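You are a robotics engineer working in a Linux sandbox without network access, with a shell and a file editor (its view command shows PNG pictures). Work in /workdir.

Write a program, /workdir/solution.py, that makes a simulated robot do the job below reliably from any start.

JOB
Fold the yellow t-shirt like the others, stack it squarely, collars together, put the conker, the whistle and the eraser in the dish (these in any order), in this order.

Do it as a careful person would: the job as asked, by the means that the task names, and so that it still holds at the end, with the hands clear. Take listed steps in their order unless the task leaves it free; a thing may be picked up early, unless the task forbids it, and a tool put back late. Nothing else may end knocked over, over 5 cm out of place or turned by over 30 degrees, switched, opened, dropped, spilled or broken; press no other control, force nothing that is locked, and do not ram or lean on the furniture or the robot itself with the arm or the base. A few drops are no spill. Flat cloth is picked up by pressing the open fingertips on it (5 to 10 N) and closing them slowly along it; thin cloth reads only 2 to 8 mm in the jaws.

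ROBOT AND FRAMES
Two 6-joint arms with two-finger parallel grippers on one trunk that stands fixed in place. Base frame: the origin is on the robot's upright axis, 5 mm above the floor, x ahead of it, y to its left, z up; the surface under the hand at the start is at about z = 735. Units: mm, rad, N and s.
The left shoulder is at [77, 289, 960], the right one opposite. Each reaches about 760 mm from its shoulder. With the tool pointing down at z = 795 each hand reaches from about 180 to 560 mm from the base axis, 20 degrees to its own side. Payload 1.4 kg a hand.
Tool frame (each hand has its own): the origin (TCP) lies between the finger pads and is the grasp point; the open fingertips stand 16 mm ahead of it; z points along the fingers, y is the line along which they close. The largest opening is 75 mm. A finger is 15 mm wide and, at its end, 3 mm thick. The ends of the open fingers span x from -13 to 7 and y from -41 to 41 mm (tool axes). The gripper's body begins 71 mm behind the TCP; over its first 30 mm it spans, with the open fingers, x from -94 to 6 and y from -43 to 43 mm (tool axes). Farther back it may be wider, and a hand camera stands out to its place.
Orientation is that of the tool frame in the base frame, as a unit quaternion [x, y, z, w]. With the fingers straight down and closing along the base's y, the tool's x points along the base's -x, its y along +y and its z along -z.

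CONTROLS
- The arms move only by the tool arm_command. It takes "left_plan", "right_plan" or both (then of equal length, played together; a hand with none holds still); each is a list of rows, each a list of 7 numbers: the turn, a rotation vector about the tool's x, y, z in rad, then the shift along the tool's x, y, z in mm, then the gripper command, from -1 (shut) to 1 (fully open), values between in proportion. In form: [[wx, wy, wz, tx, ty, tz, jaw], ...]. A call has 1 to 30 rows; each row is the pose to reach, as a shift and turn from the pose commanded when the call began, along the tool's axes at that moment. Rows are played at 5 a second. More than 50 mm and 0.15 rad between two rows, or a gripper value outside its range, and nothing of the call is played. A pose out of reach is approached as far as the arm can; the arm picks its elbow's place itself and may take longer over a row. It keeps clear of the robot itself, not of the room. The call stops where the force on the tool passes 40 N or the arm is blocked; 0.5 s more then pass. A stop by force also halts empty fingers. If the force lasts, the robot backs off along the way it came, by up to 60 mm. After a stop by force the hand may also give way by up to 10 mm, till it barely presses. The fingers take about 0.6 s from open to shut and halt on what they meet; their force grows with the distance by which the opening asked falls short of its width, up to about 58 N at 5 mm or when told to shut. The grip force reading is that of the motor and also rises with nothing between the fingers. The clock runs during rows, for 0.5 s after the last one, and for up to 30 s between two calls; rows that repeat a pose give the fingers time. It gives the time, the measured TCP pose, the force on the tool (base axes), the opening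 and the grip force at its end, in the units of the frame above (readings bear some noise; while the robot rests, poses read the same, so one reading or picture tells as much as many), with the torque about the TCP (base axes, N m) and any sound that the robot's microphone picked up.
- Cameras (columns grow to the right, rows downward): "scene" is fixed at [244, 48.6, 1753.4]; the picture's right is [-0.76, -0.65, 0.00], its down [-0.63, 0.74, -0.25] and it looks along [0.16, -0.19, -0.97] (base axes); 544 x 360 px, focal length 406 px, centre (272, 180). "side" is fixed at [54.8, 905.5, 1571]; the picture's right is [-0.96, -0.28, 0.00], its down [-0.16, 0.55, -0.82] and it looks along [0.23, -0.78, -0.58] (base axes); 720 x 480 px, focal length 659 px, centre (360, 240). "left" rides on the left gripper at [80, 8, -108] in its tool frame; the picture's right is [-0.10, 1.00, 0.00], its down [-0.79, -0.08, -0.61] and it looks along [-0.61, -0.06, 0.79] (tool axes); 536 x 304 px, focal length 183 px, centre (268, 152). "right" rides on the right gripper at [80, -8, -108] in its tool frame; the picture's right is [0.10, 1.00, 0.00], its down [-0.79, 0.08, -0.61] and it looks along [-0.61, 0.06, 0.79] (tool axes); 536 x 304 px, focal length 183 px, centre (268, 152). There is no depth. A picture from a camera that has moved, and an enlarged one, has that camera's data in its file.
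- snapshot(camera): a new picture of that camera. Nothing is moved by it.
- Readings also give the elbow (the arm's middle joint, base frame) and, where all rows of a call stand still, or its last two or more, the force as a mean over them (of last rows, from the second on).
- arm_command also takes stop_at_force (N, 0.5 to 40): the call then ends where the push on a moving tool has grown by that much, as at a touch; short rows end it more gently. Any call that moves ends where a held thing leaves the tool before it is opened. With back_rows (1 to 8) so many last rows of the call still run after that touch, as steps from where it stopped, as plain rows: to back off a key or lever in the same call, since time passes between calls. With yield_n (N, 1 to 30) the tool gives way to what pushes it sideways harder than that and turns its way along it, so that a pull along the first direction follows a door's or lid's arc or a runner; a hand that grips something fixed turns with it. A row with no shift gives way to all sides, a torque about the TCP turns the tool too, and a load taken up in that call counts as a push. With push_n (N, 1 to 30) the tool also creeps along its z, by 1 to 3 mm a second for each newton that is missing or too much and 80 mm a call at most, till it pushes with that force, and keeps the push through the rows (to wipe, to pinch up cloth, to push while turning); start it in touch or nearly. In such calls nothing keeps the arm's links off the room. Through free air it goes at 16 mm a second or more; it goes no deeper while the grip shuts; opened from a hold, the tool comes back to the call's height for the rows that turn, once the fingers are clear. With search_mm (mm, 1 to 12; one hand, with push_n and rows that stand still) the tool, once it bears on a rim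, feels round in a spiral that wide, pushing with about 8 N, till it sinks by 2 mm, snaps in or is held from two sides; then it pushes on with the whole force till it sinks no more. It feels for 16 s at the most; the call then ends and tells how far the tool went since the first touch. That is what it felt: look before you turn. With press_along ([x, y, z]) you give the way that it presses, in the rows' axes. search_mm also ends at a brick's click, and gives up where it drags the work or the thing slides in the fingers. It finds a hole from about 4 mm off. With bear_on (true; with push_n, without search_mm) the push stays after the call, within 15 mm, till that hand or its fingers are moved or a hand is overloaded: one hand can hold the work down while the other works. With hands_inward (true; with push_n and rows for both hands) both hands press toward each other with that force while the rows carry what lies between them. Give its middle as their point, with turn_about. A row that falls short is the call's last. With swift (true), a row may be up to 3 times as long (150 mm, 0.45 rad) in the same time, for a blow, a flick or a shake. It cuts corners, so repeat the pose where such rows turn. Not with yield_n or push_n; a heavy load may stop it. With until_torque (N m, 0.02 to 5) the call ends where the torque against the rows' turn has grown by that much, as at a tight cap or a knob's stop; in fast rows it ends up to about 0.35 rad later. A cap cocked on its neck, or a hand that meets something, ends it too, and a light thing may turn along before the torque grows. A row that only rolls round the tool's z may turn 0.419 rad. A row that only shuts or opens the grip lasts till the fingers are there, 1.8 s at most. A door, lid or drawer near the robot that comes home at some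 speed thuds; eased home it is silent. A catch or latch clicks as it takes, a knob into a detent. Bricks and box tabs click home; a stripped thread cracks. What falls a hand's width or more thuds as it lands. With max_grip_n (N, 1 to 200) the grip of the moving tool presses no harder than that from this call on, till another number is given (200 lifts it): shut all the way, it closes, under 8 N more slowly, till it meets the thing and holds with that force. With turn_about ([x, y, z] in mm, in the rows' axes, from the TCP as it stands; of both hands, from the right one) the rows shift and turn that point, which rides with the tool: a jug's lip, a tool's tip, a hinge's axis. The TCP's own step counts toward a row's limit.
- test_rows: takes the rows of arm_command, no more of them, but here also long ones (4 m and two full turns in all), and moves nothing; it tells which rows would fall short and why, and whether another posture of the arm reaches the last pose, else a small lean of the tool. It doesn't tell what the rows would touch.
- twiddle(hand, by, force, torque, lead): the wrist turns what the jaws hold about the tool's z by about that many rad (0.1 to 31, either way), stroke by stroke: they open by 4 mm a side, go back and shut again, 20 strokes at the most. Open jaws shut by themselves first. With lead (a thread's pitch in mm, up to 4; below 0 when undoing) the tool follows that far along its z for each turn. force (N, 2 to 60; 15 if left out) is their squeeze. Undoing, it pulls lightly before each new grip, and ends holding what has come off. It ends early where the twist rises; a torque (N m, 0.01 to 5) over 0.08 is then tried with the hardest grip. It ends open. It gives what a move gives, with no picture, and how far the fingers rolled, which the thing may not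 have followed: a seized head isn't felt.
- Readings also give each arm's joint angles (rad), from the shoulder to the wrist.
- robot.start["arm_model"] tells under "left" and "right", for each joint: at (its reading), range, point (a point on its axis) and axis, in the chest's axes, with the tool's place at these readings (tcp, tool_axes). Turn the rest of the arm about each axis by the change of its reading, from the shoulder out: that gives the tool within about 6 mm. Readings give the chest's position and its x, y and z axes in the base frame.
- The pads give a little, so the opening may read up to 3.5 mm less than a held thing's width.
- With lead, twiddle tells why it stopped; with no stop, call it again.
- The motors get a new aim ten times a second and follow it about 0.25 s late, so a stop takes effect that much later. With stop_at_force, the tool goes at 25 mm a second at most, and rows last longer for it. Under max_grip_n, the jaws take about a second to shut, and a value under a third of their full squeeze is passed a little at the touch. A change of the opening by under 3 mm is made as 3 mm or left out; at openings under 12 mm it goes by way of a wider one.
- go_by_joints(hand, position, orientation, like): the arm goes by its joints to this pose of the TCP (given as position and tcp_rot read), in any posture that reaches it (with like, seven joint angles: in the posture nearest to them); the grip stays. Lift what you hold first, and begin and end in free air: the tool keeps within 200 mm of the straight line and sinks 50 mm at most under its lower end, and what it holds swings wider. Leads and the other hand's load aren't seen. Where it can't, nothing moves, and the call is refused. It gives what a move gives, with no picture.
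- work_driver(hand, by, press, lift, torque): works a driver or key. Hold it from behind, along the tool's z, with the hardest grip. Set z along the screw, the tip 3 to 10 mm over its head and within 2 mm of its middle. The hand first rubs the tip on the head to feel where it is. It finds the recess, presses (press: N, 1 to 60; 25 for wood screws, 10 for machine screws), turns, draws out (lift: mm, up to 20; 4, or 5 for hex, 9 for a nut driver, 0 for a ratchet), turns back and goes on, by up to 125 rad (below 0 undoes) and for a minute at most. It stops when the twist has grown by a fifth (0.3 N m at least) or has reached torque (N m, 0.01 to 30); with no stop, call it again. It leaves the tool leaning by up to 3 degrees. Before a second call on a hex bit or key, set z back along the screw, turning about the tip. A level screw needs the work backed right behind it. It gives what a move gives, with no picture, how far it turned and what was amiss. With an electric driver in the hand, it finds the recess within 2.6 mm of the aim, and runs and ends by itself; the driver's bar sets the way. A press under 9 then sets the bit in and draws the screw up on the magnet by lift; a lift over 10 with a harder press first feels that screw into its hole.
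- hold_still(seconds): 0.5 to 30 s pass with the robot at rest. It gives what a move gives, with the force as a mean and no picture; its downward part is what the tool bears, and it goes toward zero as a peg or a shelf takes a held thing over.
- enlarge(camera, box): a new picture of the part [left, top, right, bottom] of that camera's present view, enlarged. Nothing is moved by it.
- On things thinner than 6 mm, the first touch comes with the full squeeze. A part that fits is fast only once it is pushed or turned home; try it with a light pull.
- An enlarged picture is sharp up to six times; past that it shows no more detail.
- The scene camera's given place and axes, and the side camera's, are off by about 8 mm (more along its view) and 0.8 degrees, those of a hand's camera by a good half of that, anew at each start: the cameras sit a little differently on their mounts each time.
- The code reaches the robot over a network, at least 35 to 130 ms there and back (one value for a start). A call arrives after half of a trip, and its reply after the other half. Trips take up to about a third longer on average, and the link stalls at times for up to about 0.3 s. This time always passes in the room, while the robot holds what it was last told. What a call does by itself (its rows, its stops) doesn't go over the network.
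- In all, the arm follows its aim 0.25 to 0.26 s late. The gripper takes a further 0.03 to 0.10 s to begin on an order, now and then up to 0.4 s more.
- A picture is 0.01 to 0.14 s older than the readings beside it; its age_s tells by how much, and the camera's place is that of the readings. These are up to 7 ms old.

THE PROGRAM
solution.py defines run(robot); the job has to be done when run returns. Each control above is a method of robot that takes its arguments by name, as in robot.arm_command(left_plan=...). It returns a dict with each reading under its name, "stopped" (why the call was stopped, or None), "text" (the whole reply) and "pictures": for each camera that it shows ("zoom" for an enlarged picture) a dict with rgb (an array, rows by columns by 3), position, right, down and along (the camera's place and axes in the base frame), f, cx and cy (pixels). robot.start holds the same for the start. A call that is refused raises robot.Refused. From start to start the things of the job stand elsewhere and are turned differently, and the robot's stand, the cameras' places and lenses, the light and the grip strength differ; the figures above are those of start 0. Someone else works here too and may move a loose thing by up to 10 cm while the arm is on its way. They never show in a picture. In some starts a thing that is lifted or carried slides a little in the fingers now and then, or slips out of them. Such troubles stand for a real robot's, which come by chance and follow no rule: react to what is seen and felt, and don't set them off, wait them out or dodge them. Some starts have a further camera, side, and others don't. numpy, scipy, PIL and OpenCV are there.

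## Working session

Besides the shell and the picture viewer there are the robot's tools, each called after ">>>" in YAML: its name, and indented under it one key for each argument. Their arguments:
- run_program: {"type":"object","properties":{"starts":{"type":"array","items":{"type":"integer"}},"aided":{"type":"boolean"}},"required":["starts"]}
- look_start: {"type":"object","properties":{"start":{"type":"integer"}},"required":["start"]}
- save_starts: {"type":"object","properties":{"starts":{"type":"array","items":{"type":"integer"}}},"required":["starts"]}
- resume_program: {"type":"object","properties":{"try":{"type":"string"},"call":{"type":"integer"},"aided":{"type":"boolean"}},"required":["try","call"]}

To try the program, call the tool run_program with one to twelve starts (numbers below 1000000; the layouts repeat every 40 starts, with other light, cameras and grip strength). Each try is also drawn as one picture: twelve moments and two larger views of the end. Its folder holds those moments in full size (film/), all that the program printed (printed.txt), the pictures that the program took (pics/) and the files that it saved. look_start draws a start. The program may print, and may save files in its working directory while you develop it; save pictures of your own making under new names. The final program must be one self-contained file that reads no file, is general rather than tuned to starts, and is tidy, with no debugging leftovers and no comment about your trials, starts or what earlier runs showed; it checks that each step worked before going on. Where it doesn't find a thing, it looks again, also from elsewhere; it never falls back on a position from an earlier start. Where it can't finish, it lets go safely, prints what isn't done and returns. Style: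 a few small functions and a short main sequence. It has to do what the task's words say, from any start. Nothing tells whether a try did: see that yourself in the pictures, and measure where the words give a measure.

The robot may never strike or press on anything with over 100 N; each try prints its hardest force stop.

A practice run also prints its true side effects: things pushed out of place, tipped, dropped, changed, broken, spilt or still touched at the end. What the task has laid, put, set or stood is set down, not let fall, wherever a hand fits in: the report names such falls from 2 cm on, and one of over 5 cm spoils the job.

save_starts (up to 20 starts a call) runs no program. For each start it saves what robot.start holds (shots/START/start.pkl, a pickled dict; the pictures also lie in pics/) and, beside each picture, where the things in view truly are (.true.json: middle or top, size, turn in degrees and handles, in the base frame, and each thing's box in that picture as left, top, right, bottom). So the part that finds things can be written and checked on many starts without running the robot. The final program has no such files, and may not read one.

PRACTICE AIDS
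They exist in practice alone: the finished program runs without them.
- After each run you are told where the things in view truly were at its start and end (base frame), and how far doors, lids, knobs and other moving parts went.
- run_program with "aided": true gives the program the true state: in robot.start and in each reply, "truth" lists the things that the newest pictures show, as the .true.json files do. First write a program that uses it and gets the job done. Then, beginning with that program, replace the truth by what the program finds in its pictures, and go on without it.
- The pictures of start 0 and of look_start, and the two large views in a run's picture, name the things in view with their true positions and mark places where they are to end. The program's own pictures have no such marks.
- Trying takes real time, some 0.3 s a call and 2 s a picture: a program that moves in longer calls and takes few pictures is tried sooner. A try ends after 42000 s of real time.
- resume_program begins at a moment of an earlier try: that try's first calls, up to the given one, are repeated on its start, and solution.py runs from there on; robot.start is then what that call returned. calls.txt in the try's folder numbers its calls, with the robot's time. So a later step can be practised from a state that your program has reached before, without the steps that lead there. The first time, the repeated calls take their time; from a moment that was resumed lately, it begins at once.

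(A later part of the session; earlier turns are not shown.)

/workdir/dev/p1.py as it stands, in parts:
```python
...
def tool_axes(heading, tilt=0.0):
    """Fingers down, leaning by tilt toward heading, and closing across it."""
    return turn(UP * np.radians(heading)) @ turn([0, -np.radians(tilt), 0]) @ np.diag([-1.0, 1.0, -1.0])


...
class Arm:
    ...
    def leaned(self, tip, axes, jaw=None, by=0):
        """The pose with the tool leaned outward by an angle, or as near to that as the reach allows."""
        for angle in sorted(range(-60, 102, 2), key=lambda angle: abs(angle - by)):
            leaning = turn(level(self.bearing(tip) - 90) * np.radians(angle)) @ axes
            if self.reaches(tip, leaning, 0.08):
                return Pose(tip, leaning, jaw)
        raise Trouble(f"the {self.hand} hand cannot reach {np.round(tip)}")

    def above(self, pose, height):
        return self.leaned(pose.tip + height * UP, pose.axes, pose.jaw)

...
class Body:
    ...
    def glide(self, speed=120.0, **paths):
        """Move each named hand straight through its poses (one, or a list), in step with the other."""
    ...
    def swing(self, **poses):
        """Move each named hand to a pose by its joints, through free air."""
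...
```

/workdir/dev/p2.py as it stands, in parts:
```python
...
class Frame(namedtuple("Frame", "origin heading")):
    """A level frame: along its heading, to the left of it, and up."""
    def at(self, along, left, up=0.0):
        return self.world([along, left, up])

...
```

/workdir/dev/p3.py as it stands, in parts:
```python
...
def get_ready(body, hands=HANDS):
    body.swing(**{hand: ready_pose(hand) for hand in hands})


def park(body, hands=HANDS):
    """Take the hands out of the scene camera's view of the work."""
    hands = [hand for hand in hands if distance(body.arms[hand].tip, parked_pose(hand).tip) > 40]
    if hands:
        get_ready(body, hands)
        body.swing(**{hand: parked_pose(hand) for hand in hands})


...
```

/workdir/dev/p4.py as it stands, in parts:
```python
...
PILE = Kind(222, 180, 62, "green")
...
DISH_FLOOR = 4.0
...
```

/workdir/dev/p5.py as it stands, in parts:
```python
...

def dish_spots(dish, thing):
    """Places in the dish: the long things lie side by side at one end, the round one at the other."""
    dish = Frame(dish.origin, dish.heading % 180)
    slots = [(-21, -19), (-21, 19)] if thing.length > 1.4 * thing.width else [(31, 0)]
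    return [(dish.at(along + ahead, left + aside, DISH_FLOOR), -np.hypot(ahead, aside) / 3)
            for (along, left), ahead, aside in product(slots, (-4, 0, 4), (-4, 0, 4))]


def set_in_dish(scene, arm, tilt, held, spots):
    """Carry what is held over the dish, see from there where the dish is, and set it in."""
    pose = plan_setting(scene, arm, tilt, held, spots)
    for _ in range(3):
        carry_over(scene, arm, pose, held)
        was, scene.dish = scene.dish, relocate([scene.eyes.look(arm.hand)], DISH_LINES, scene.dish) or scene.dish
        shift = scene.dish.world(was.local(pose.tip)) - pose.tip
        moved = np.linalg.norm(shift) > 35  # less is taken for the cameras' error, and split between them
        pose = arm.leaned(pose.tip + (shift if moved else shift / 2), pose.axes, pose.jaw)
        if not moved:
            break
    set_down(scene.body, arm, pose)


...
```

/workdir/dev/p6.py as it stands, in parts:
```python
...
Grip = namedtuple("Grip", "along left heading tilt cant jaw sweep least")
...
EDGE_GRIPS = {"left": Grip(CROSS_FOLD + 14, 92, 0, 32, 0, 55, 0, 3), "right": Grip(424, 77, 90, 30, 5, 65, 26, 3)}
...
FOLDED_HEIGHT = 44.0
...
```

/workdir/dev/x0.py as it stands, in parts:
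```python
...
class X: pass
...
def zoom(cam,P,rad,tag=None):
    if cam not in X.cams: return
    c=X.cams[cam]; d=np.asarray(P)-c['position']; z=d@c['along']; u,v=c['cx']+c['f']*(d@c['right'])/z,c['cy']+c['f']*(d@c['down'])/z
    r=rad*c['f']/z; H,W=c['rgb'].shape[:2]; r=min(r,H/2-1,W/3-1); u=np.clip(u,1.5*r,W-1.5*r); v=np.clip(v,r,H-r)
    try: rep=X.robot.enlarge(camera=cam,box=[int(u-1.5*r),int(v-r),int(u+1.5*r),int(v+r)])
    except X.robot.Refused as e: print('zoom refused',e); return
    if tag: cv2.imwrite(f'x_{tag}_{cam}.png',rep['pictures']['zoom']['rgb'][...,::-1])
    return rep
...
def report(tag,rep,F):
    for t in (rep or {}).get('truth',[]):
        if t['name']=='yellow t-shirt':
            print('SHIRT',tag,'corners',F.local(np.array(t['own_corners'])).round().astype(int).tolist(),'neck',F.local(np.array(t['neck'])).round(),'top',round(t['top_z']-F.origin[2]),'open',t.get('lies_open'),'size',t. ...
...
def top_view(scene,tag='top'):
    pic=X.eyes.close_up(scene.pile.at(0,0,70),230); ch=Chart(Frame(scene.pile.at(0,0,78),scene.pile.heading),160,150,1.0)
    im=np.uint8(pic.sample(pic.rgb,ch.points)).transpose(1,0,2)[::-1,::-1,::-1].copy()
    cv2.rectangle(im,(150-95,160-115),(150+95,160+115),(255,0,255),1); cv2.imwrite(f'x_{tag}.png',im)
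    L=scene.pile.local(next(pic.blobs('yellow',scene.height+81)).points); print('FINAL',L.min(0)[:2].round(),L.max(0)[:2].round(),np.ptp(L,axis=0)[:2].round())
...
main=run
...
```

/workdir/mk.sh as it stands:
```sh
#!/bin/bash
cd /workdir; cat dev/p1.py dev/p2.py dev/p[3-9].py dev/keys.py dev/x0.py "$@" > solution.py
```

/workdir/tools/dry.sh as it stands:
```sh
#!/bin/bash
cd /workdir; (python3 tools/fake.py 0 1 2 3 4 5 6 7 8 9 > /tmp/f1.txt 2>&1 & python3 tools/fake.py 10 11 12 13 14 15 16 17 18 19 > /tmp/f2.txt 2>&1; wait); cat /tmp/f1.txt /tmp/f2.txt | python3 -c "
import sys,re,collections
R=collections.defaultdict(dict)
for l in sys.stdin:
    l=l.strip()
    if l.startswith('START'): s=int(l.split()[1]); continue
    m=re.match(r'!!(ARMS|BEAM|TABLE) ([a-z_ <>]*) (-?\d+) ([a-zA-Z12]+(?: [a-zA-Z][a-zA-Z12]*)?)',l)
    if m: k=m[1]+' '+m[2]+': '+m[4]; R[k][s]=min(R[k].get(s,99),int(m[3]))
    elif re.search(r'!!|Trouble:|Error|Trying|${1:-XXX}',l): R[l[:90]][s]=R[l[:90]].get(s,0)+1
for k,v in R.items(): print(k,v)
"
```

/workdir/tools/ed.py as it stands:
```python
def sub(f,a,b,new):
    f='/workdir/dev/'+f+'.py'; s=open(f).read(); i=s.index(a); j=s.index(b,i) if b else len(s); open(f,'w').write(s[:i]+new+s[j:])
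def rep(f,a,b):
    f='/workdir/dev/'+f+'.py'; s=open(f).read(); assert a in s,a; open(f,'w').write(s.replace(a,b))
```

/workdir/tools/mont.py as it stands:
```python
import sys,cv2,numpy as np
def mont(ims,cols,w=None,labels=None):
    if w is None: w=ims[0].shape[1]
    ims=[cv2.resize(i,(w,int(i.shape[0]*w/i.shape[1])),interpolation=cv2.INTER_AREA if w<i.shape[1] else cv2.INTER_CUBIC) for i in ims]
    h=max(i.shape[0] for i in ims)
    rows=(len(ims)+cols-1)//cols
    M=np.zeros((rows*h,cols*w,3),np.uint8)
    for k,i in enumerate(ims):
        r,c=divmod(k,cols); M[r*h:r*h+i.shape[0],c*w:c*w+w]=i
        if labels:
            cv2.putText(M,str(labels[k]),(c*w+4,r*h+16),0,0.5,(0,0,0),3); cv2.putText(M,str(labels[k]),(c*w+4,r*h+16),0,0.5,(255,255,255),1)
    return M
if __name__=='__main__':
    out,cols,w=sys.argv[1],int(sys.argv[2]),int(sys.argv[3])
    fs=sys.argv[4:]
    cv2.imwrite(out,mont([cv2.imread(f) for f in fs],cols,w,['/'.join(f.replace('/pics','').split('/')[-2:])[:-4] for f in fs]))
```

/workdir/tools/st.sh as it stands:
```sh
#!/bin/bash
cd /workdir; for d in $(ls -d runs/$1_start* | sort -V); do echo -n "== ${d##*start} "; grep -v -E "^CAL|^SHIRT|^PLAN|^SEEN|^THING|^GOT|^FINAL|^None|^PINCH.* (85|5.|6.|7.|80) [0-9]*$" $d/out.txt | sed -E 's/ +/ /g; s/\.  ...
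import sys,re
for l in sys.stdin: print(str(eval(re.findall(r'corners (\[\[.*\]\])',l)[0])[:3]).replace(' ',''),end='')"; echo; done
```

View /workdir/view/a.png

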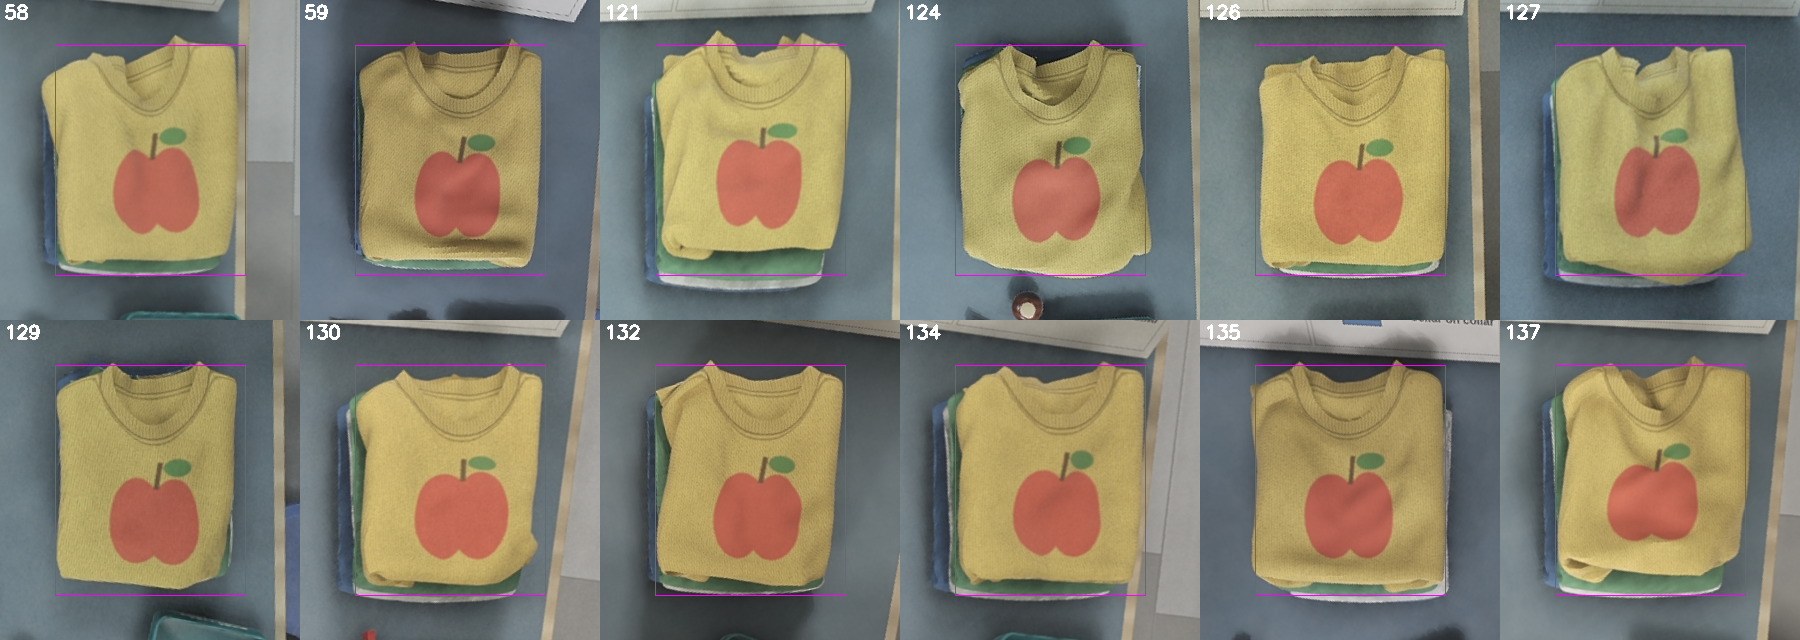

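View /workdir/view/b.png

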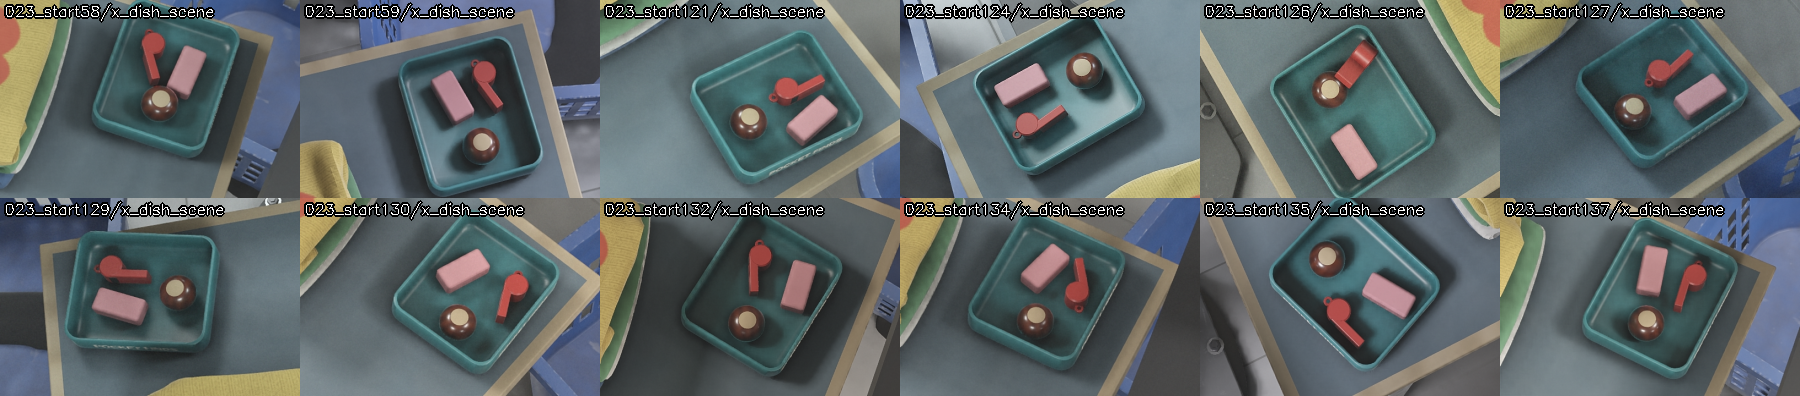

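```bash
cd /workdir && tools/st.sh 023 | sed 's/Trying[^|]*|//g'; tools/st.sh 020 | sed 's/Trying[^|]*|//g'; tools/st.sh 019 | cut -c1-220; python3 tools/mont.py view/b.png 6 330 $(for s in 124 127 58 121 129 132; do ls runs/023_start$s/x_6b_side.png; done) $(for s in 124 127 58 121 129 132; do ls runs/023_start$s/x_p*_right.png | sort -V | tail -1; done) $(for s in 124 127 58 121 129 132; do ls runs/023_start$s/x_3half_scene.png; done)  $(for s in 124 127 58 121 129 132; do ls runs/023_start$s/x_9end_side.png; done)
```

```text
== 58 HOLD 3.3 3.3|Pl 6.3 0 32|Pr 5.9 87 30|HOLD 5.3 4.6|top 95 [[428,159,2],[429,-161,2],[408,-121,21]]
== 59 HOLD 3.3 2.9|Pl 6.8 0 32|Pr 3.9 86 38|HOLD 3.9 3.9|top 101 [[441,159,0],[423,-144,-15],[404,-134,17]]
== 121 HOLD 3.1 2.4|Pl 2.1 0 32|Pr 4.2 87 30|Pl 2.8 0 32|Pl 3.1 0 32|HOLD 3.1 3.8|top 99 [[438,165,-1],[426,-113,-24],[386,-126,4]]
== 124 HOLD 3.7 3|Pl 5.2 0 32|Pr 5.2 87 30|HOLD 4.4 4.4|top 99 [[427,166,0],[430,-153,9],[375,-152,14]]
== 126 HOLD 3.2 2.9|Pl 4.5 0 32|HOLD 3.8 5.1|top 98 [[415,162,-2],[413,-147,8],[400,-150,3]]
== 127 HOLD 3.3 3.1|Pl 5.5 0 32|Pr 4.2 87 30|HOLD 4.4 4|top 100 [[431,167,1],[421,-144,11],[362,-154,-88]]
== 129 HOLD 3.1 3.4|Pl 6.4 0 32|Pr 5.6 87 30|HOLD 5.9 5.3|top 97 [[439,163,1],[440,-163,4],[414,-128,15]]
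== 130 HOLD 3.2 3.5|Pl 6 0 32|Pr 5.5 87 30|WAY [149 -67]|HOLD 4.2 5.2|top 97 [[430,158,8],[432,-153,-15],[368,-155,-94]]
== 132 HOLD 3.1 3.1|Pl 6.5 0 32|Pr 5.1 87 30|HOLD 6.1 4.8|top 98 [[443,160,3],[417,-139,2],[395,-163,12]]
== 134 HOLD 3.2 3.5|Pl 4.2 0 32|Pr 5.2 87 30|HOLD 3.5 5|top 94 [[436,158,-1],[427,-153,1],[369,-208,3]]
== 135 HOLD 3.8 2.9|Pl 6.3 0 32|Pr 3.9 87 30|HOLD 4.2 3.8|top 95 [[446,160,-3],[437,-132,-24],[363,-146,-97]]
== 137 HOLD 3.3 3|Pl 4.4 0 32|Pr 4.4 87 30|HOLD 3.7 4.1|top 108 [[428,161,2],[414,-158,12],[408,-142,17]]
== 45 HOLD 3.2 3.6|Pl 5.8 0 32|Pr 4.3 87 30|HOLD 4.7 4.3|top 95 [[438,150,3],[436,-161,2],[399,-160,11]]
== 48 HOLD 3.7 3|Pl 6.1 0 32|Pr 4.6 87 32|HOLD 4.3 4.3|top 98 [[438,159,3],[441,-161,5],[401,-124,14]]
== 51 HOLD 3.4 2.5|Pl 5.6 0 32|Pr 5.6 87 30|HOLD 5 5|top 99 [[438,160,2],[423,-157,2],[408,-134,18]]
== 53 HOLD 3.2 3.2|Pl 4.7 0 32|Pr 4.7 87 30|HOLD 4.3 4.3|top 101 [[428,155,0],[426,-156,-19],[403,-158,0]]
== 55 HOLD 3.5 3.5|Pl 5.1 0 32|Pr 6.6 87 32|HOLD 4.7 6.2|top 97 [[453,163,2],[430,-139,-14],[402,-133,10]]
== 56 HOLD 3.4 3.1|Pl 3.7 0 32|Pr 5.4 87 30|HOLD 3.4 5.1|top 97 [[430,155,0],[423,-156,-11],[398,-155,0]]
== 57 HOLD 3.5 2.8|Pl 4.5 0 32|Pr 4.5 87 30|HOLD 3.8 4.5|top 93 [[430,163,1],[415,-153,5],[351,-158,-82]]
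== 58 HOLD 3.6 3|Pl 5 0 32|Pr 5.6 87 30|HOLD 3 3.6|Not done: putting the conker,the whistle and the eraser in the dish; not all of them are seen to lie in it.|top 98 [[428,159,1],[402,-144,1],[396,-174,4]]
== 59 HOLD 3.8 3.4|Pl 6.5 0 32|HOLD 4.6 6.5|top 95 [[443,164,0],[438,-134,-15],[409,-138,12]]
== 82 HOLD 3.2 3.5|Pl 5 0 32|Pr 4.5 87 30|HOLD 4.2 4|top 95 [[449,157,1],[436,-112,-17],[341,-142,-109]]
== 90 HOLD 3.6 3.2|Pl 7.2 0 32|Pr 4.4 87 30|HOLD 4.2 4|top 102 [[426,166,4],[435,-155,-9],[351,-153,-98]]
== 92 HOLD 3.3 3.3|Pl 4.3 0 32|Pr 4.6 87 30|HOLD 4 4.8|top 101 [[422,168,10],[436,-153,10],[415,-111,18]]
== 0 {'cant': 6,'along': 422,'jaw': 70,'sweep': 29}|HOLD 3.3 3.3|Pl 5.3 0 32|Pr 5.9 87 31|b [154,-23,-12] [181,-13,-32],[163,-37,-241]|HOLD 4.8 3.5 [154 -24 1]|top 104 top 96 [[434,144,6],[417,-160,1],[417,-138,18]]
== 3 {'cant': 4}|HOLD 3.3 3|Pl 4 0 32|Pr 4 88 30|b [157,-21,-5] [193,-9,-21],[195,-23,-221]|HOLD 3.6 3.6 [159 -23 -4]|top 107 top 97 [[427,164,2],[414,-151,11],[348,-179,-62]]
== 4 {'cant': 6,'along': 422,'jaw': 70,'sweep': 29}|HOLD 3.4 2.7|Pl 4.2 0 32|b [155,-23,-12] [180,6,-45],[179,-34,-225]|HOLD 3.4 3.8 [158 -23 -2]|top 100 top 94 [[432,163,-3],[432,-149,7],[369,-138,1]]
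== 5 {'cant': 8}|HOLD 3.6 3.3|Pl 7.3 0 32|b [162,-21,-18] [190,-8,-46],[174,-43,-227]|HOLD 4.3 4 [160 -24 -7]|top 101 top 96 [[442,157,1],[412,-135,-21],[404,-145,17]]
== 6 {'cant': 4}|HOLD 3.6 3.1|Pl 6.9 0 32|b [157,-17,-10] [190,1,-30],[170,-24,-238]|HOLD 4.2 4 [156 -17 -2]|top 119 top 103 [[435,166,-1],[432,-156,0],[401,-120,12]]
== 7 {'cant': 8}|HOLD 3.4 3.1|Pl 5.5 0 32|b [161,-22,-7] [194,-6,-32],[195,-54,-219]|HOLD 4.7 3.9 [165 -23 -1]|top 104 top 94 [[438,164,2],[446,-156,2],[386,-113,21]]
== 12 {'cant': 8}|HOLD 2.9 2.9|Pl 6.9 0 32|b [162,-25,-11] [178,-13,-49],[131,29,-229]|HOLD 6.3 3.8 [164 -24 1]|top 114 top 107 [[436,155,4],[406,-170,2],[404,-116,21]]
== 14 {'cant': 6,'along': 422,'jaw': 70,'sweep': 29}|HOLD 3.4 3.1|Pl 4.4 0 32|Pr 4.4 87 31|b [150,-24,-4] [172,-19,-31],[166,-30,-231]|HOLD 3.4 4.1 [152 -20 -6]|top 111 top 105 [[438,151,1],[406,-174,1],[403,-151,12]]
== 41 {'cant': 4}|HOLD 3.3 2.3|Pl 6.6 0 32|Pr 4.6 88 30|b [156,-21,-6] [183,-13,-35],[187,-36,-220]|HOLD 5.6 4.6 [152 -23 -8]|top 106 top 98 [[441,168,1],[448,-118,-37],[378,-117,-1]]
== 44 {'cant': 8}|HOLD 3.5 2.7|Pl 5.9 0 32|Pr 3.9 86 29|b [165,-22,-15] [187,3,-34],[174,-9,-247]|HOLD 3.5 3.9 [167 -23 1]|top 103 top 95 [[439,158,0],[421,-165,5],[399,-160,14]]
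== 46 {'cant': 6,'along': 422,'jaw': 70,'sweep': 29}|HOLD 3.3 3|Pl 3.9 0 32|Pr 6 86 34|b [155,-20,-11] [186,-1,-56],[178,-25,-230]|HOLD 3.6 3.9 [153 -23 -3]|top 101 top 96 [[433,167,-1],[416,-145,7],[404,-129,19]]
== 54 {'cant': 4}|HOLD 3.2 3.6|Pl 4.4 0 32|Pr 4.6 88 30|b [157,-25,-6] [191,0,-39],[187,-38,-216]|HOLD 3.8 4.2 [157 -22 -7]|top 102 top 97 [[429,163,1],[431,-149,1],[395,-173,6]]
```

View /workdir/view/b.png

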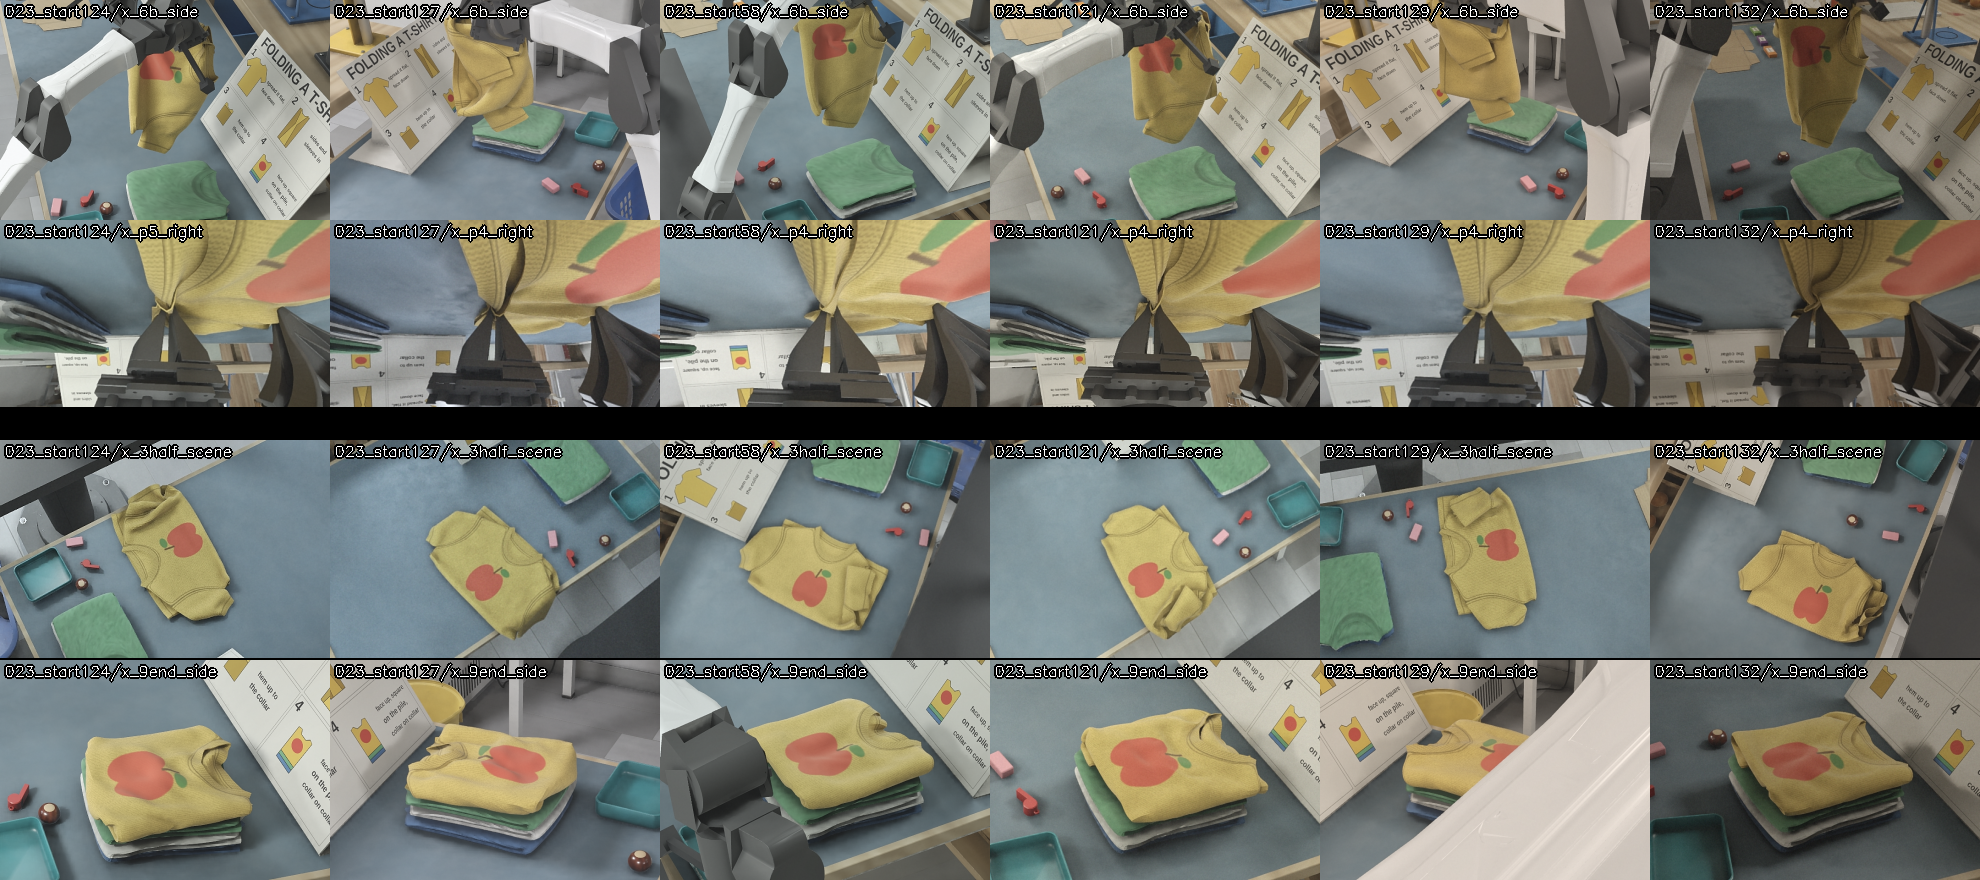

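```bash
cd /workdir && ls runs/023_start126/pics/*.png | tail -32 | sed 's/.*\///' | tr '\n' ' '; python3 tools/mont.py view/b.png 3 600 $(ls runs/023_start126/pics/*left.png | tail -4) $(ls runs/023_start126/pics/*zoom.png | tail -5 | head -1) runs/023_start137/x_9end_side.png
```

```text
179_zoom.png 182_right.png 184_right.png 186_right.png 192_left.png 194_left.png 196_left.png 203_right.png 205_right.png 207_right.png 213_scene.png 214_scene.png 215_zoom.png 218_right.png 220_right.png 222_right.png 228_left.png 230_left.png 232_left.png 239_left.png 241_left.png 243_left.png 248_scene.png 249_scene.png 250_zoom.png 254_right.png 256_right.png 258_right.png 264_scene.png 265_scene.png 266_zoom.png 267_zoom.png 
```

View /workdir/view/b.png

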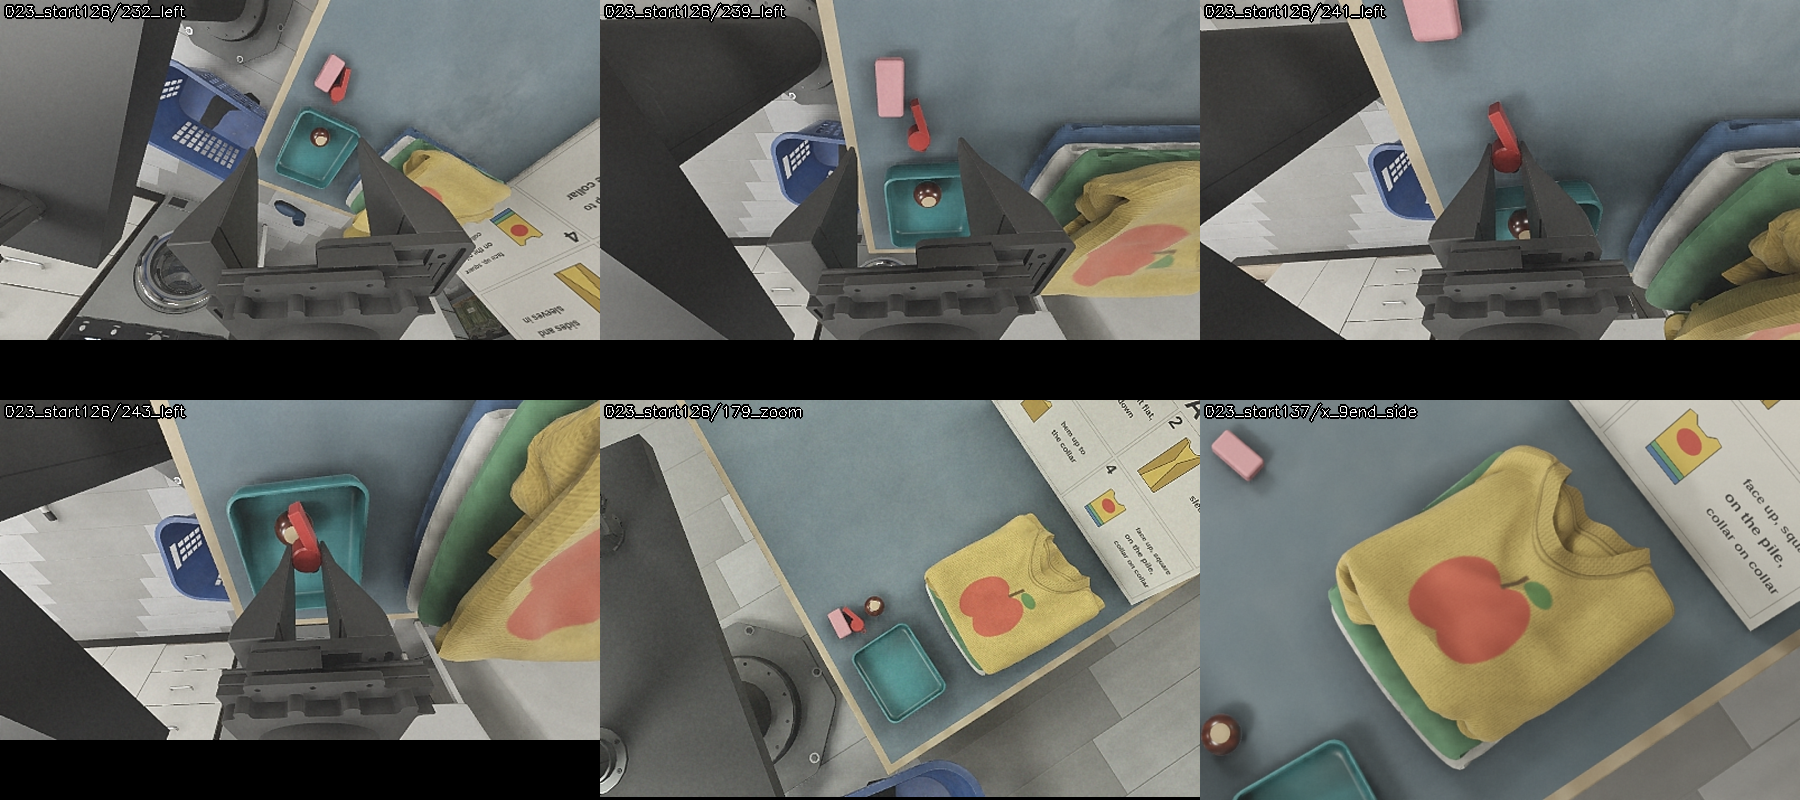

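```bash
cd /workdir && python3 - <<'E'
import sys; sys.path.insert(0,'tools')
from ed import *
sub('p5','def dish_spots','def set_in_dish','''def dish_spots(dish, thing):
    """Places in the dish with their merits: long things go best side by side at one end, a round one at the other."""
    dish, is_long = Frame(dish.origin, dish.heading % 180), thing.length > 1.4 * thing.width
    slots = [(-21, -19, is_long), (-21, 19, is_long), (31, 0, not is_long)]
    return [(dish.at(along + ahead, left + aside, DISH_FLOOR), 13 * suits - np.hypot(ahead, aside) / 3)
            for (along, left, suits), ahead, aside in product(slots, (-4, 0, 4), (-4, 0, 4))]


''')
E
cat > dev/e15.py <<'E'

def pat2(scene):
    body, arm, pile, path = scene.body, scene.body.right, scene.pile, []
    for along in (-72, 20):
        pose = arm.leaned(pile.at(along, 42, PILE.height + FOLDED_HEIGHT / 2), tool_axes(pile.heading, 30), 50)
        path += [arm.above(pose, 45), pose, pose._replace(press=3), pose, arm.above(pose, 45)]
    get_ready(body, ["right"])
    body.swing(right=arm.above(path[0], 60))
    body.glide(100, right=[*path, arm.above(path[-1], 60)])
    park(body)
def experiment(robot):
    EDGE_GRIPS['right']=Grip(422, 77, 90, 30, 6, 70, 29, 3); real=lies_square
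    def sq(scene):
        pat2(scene)
        if not X.fake: zoom('side',scene.pile.at(0,0,60),160,'pat'); report('pat',zoom('scene',scene.pile.at(0,0,60),170,'pat'),scene.pile); top_view(scene,'top2')
        return real(scene)
    globals()['lies_square']=sq
    main(robot)
E
./mk.sh dev/e15.py; tools/dry.sh "Not done"
```

```text
(no output)
```

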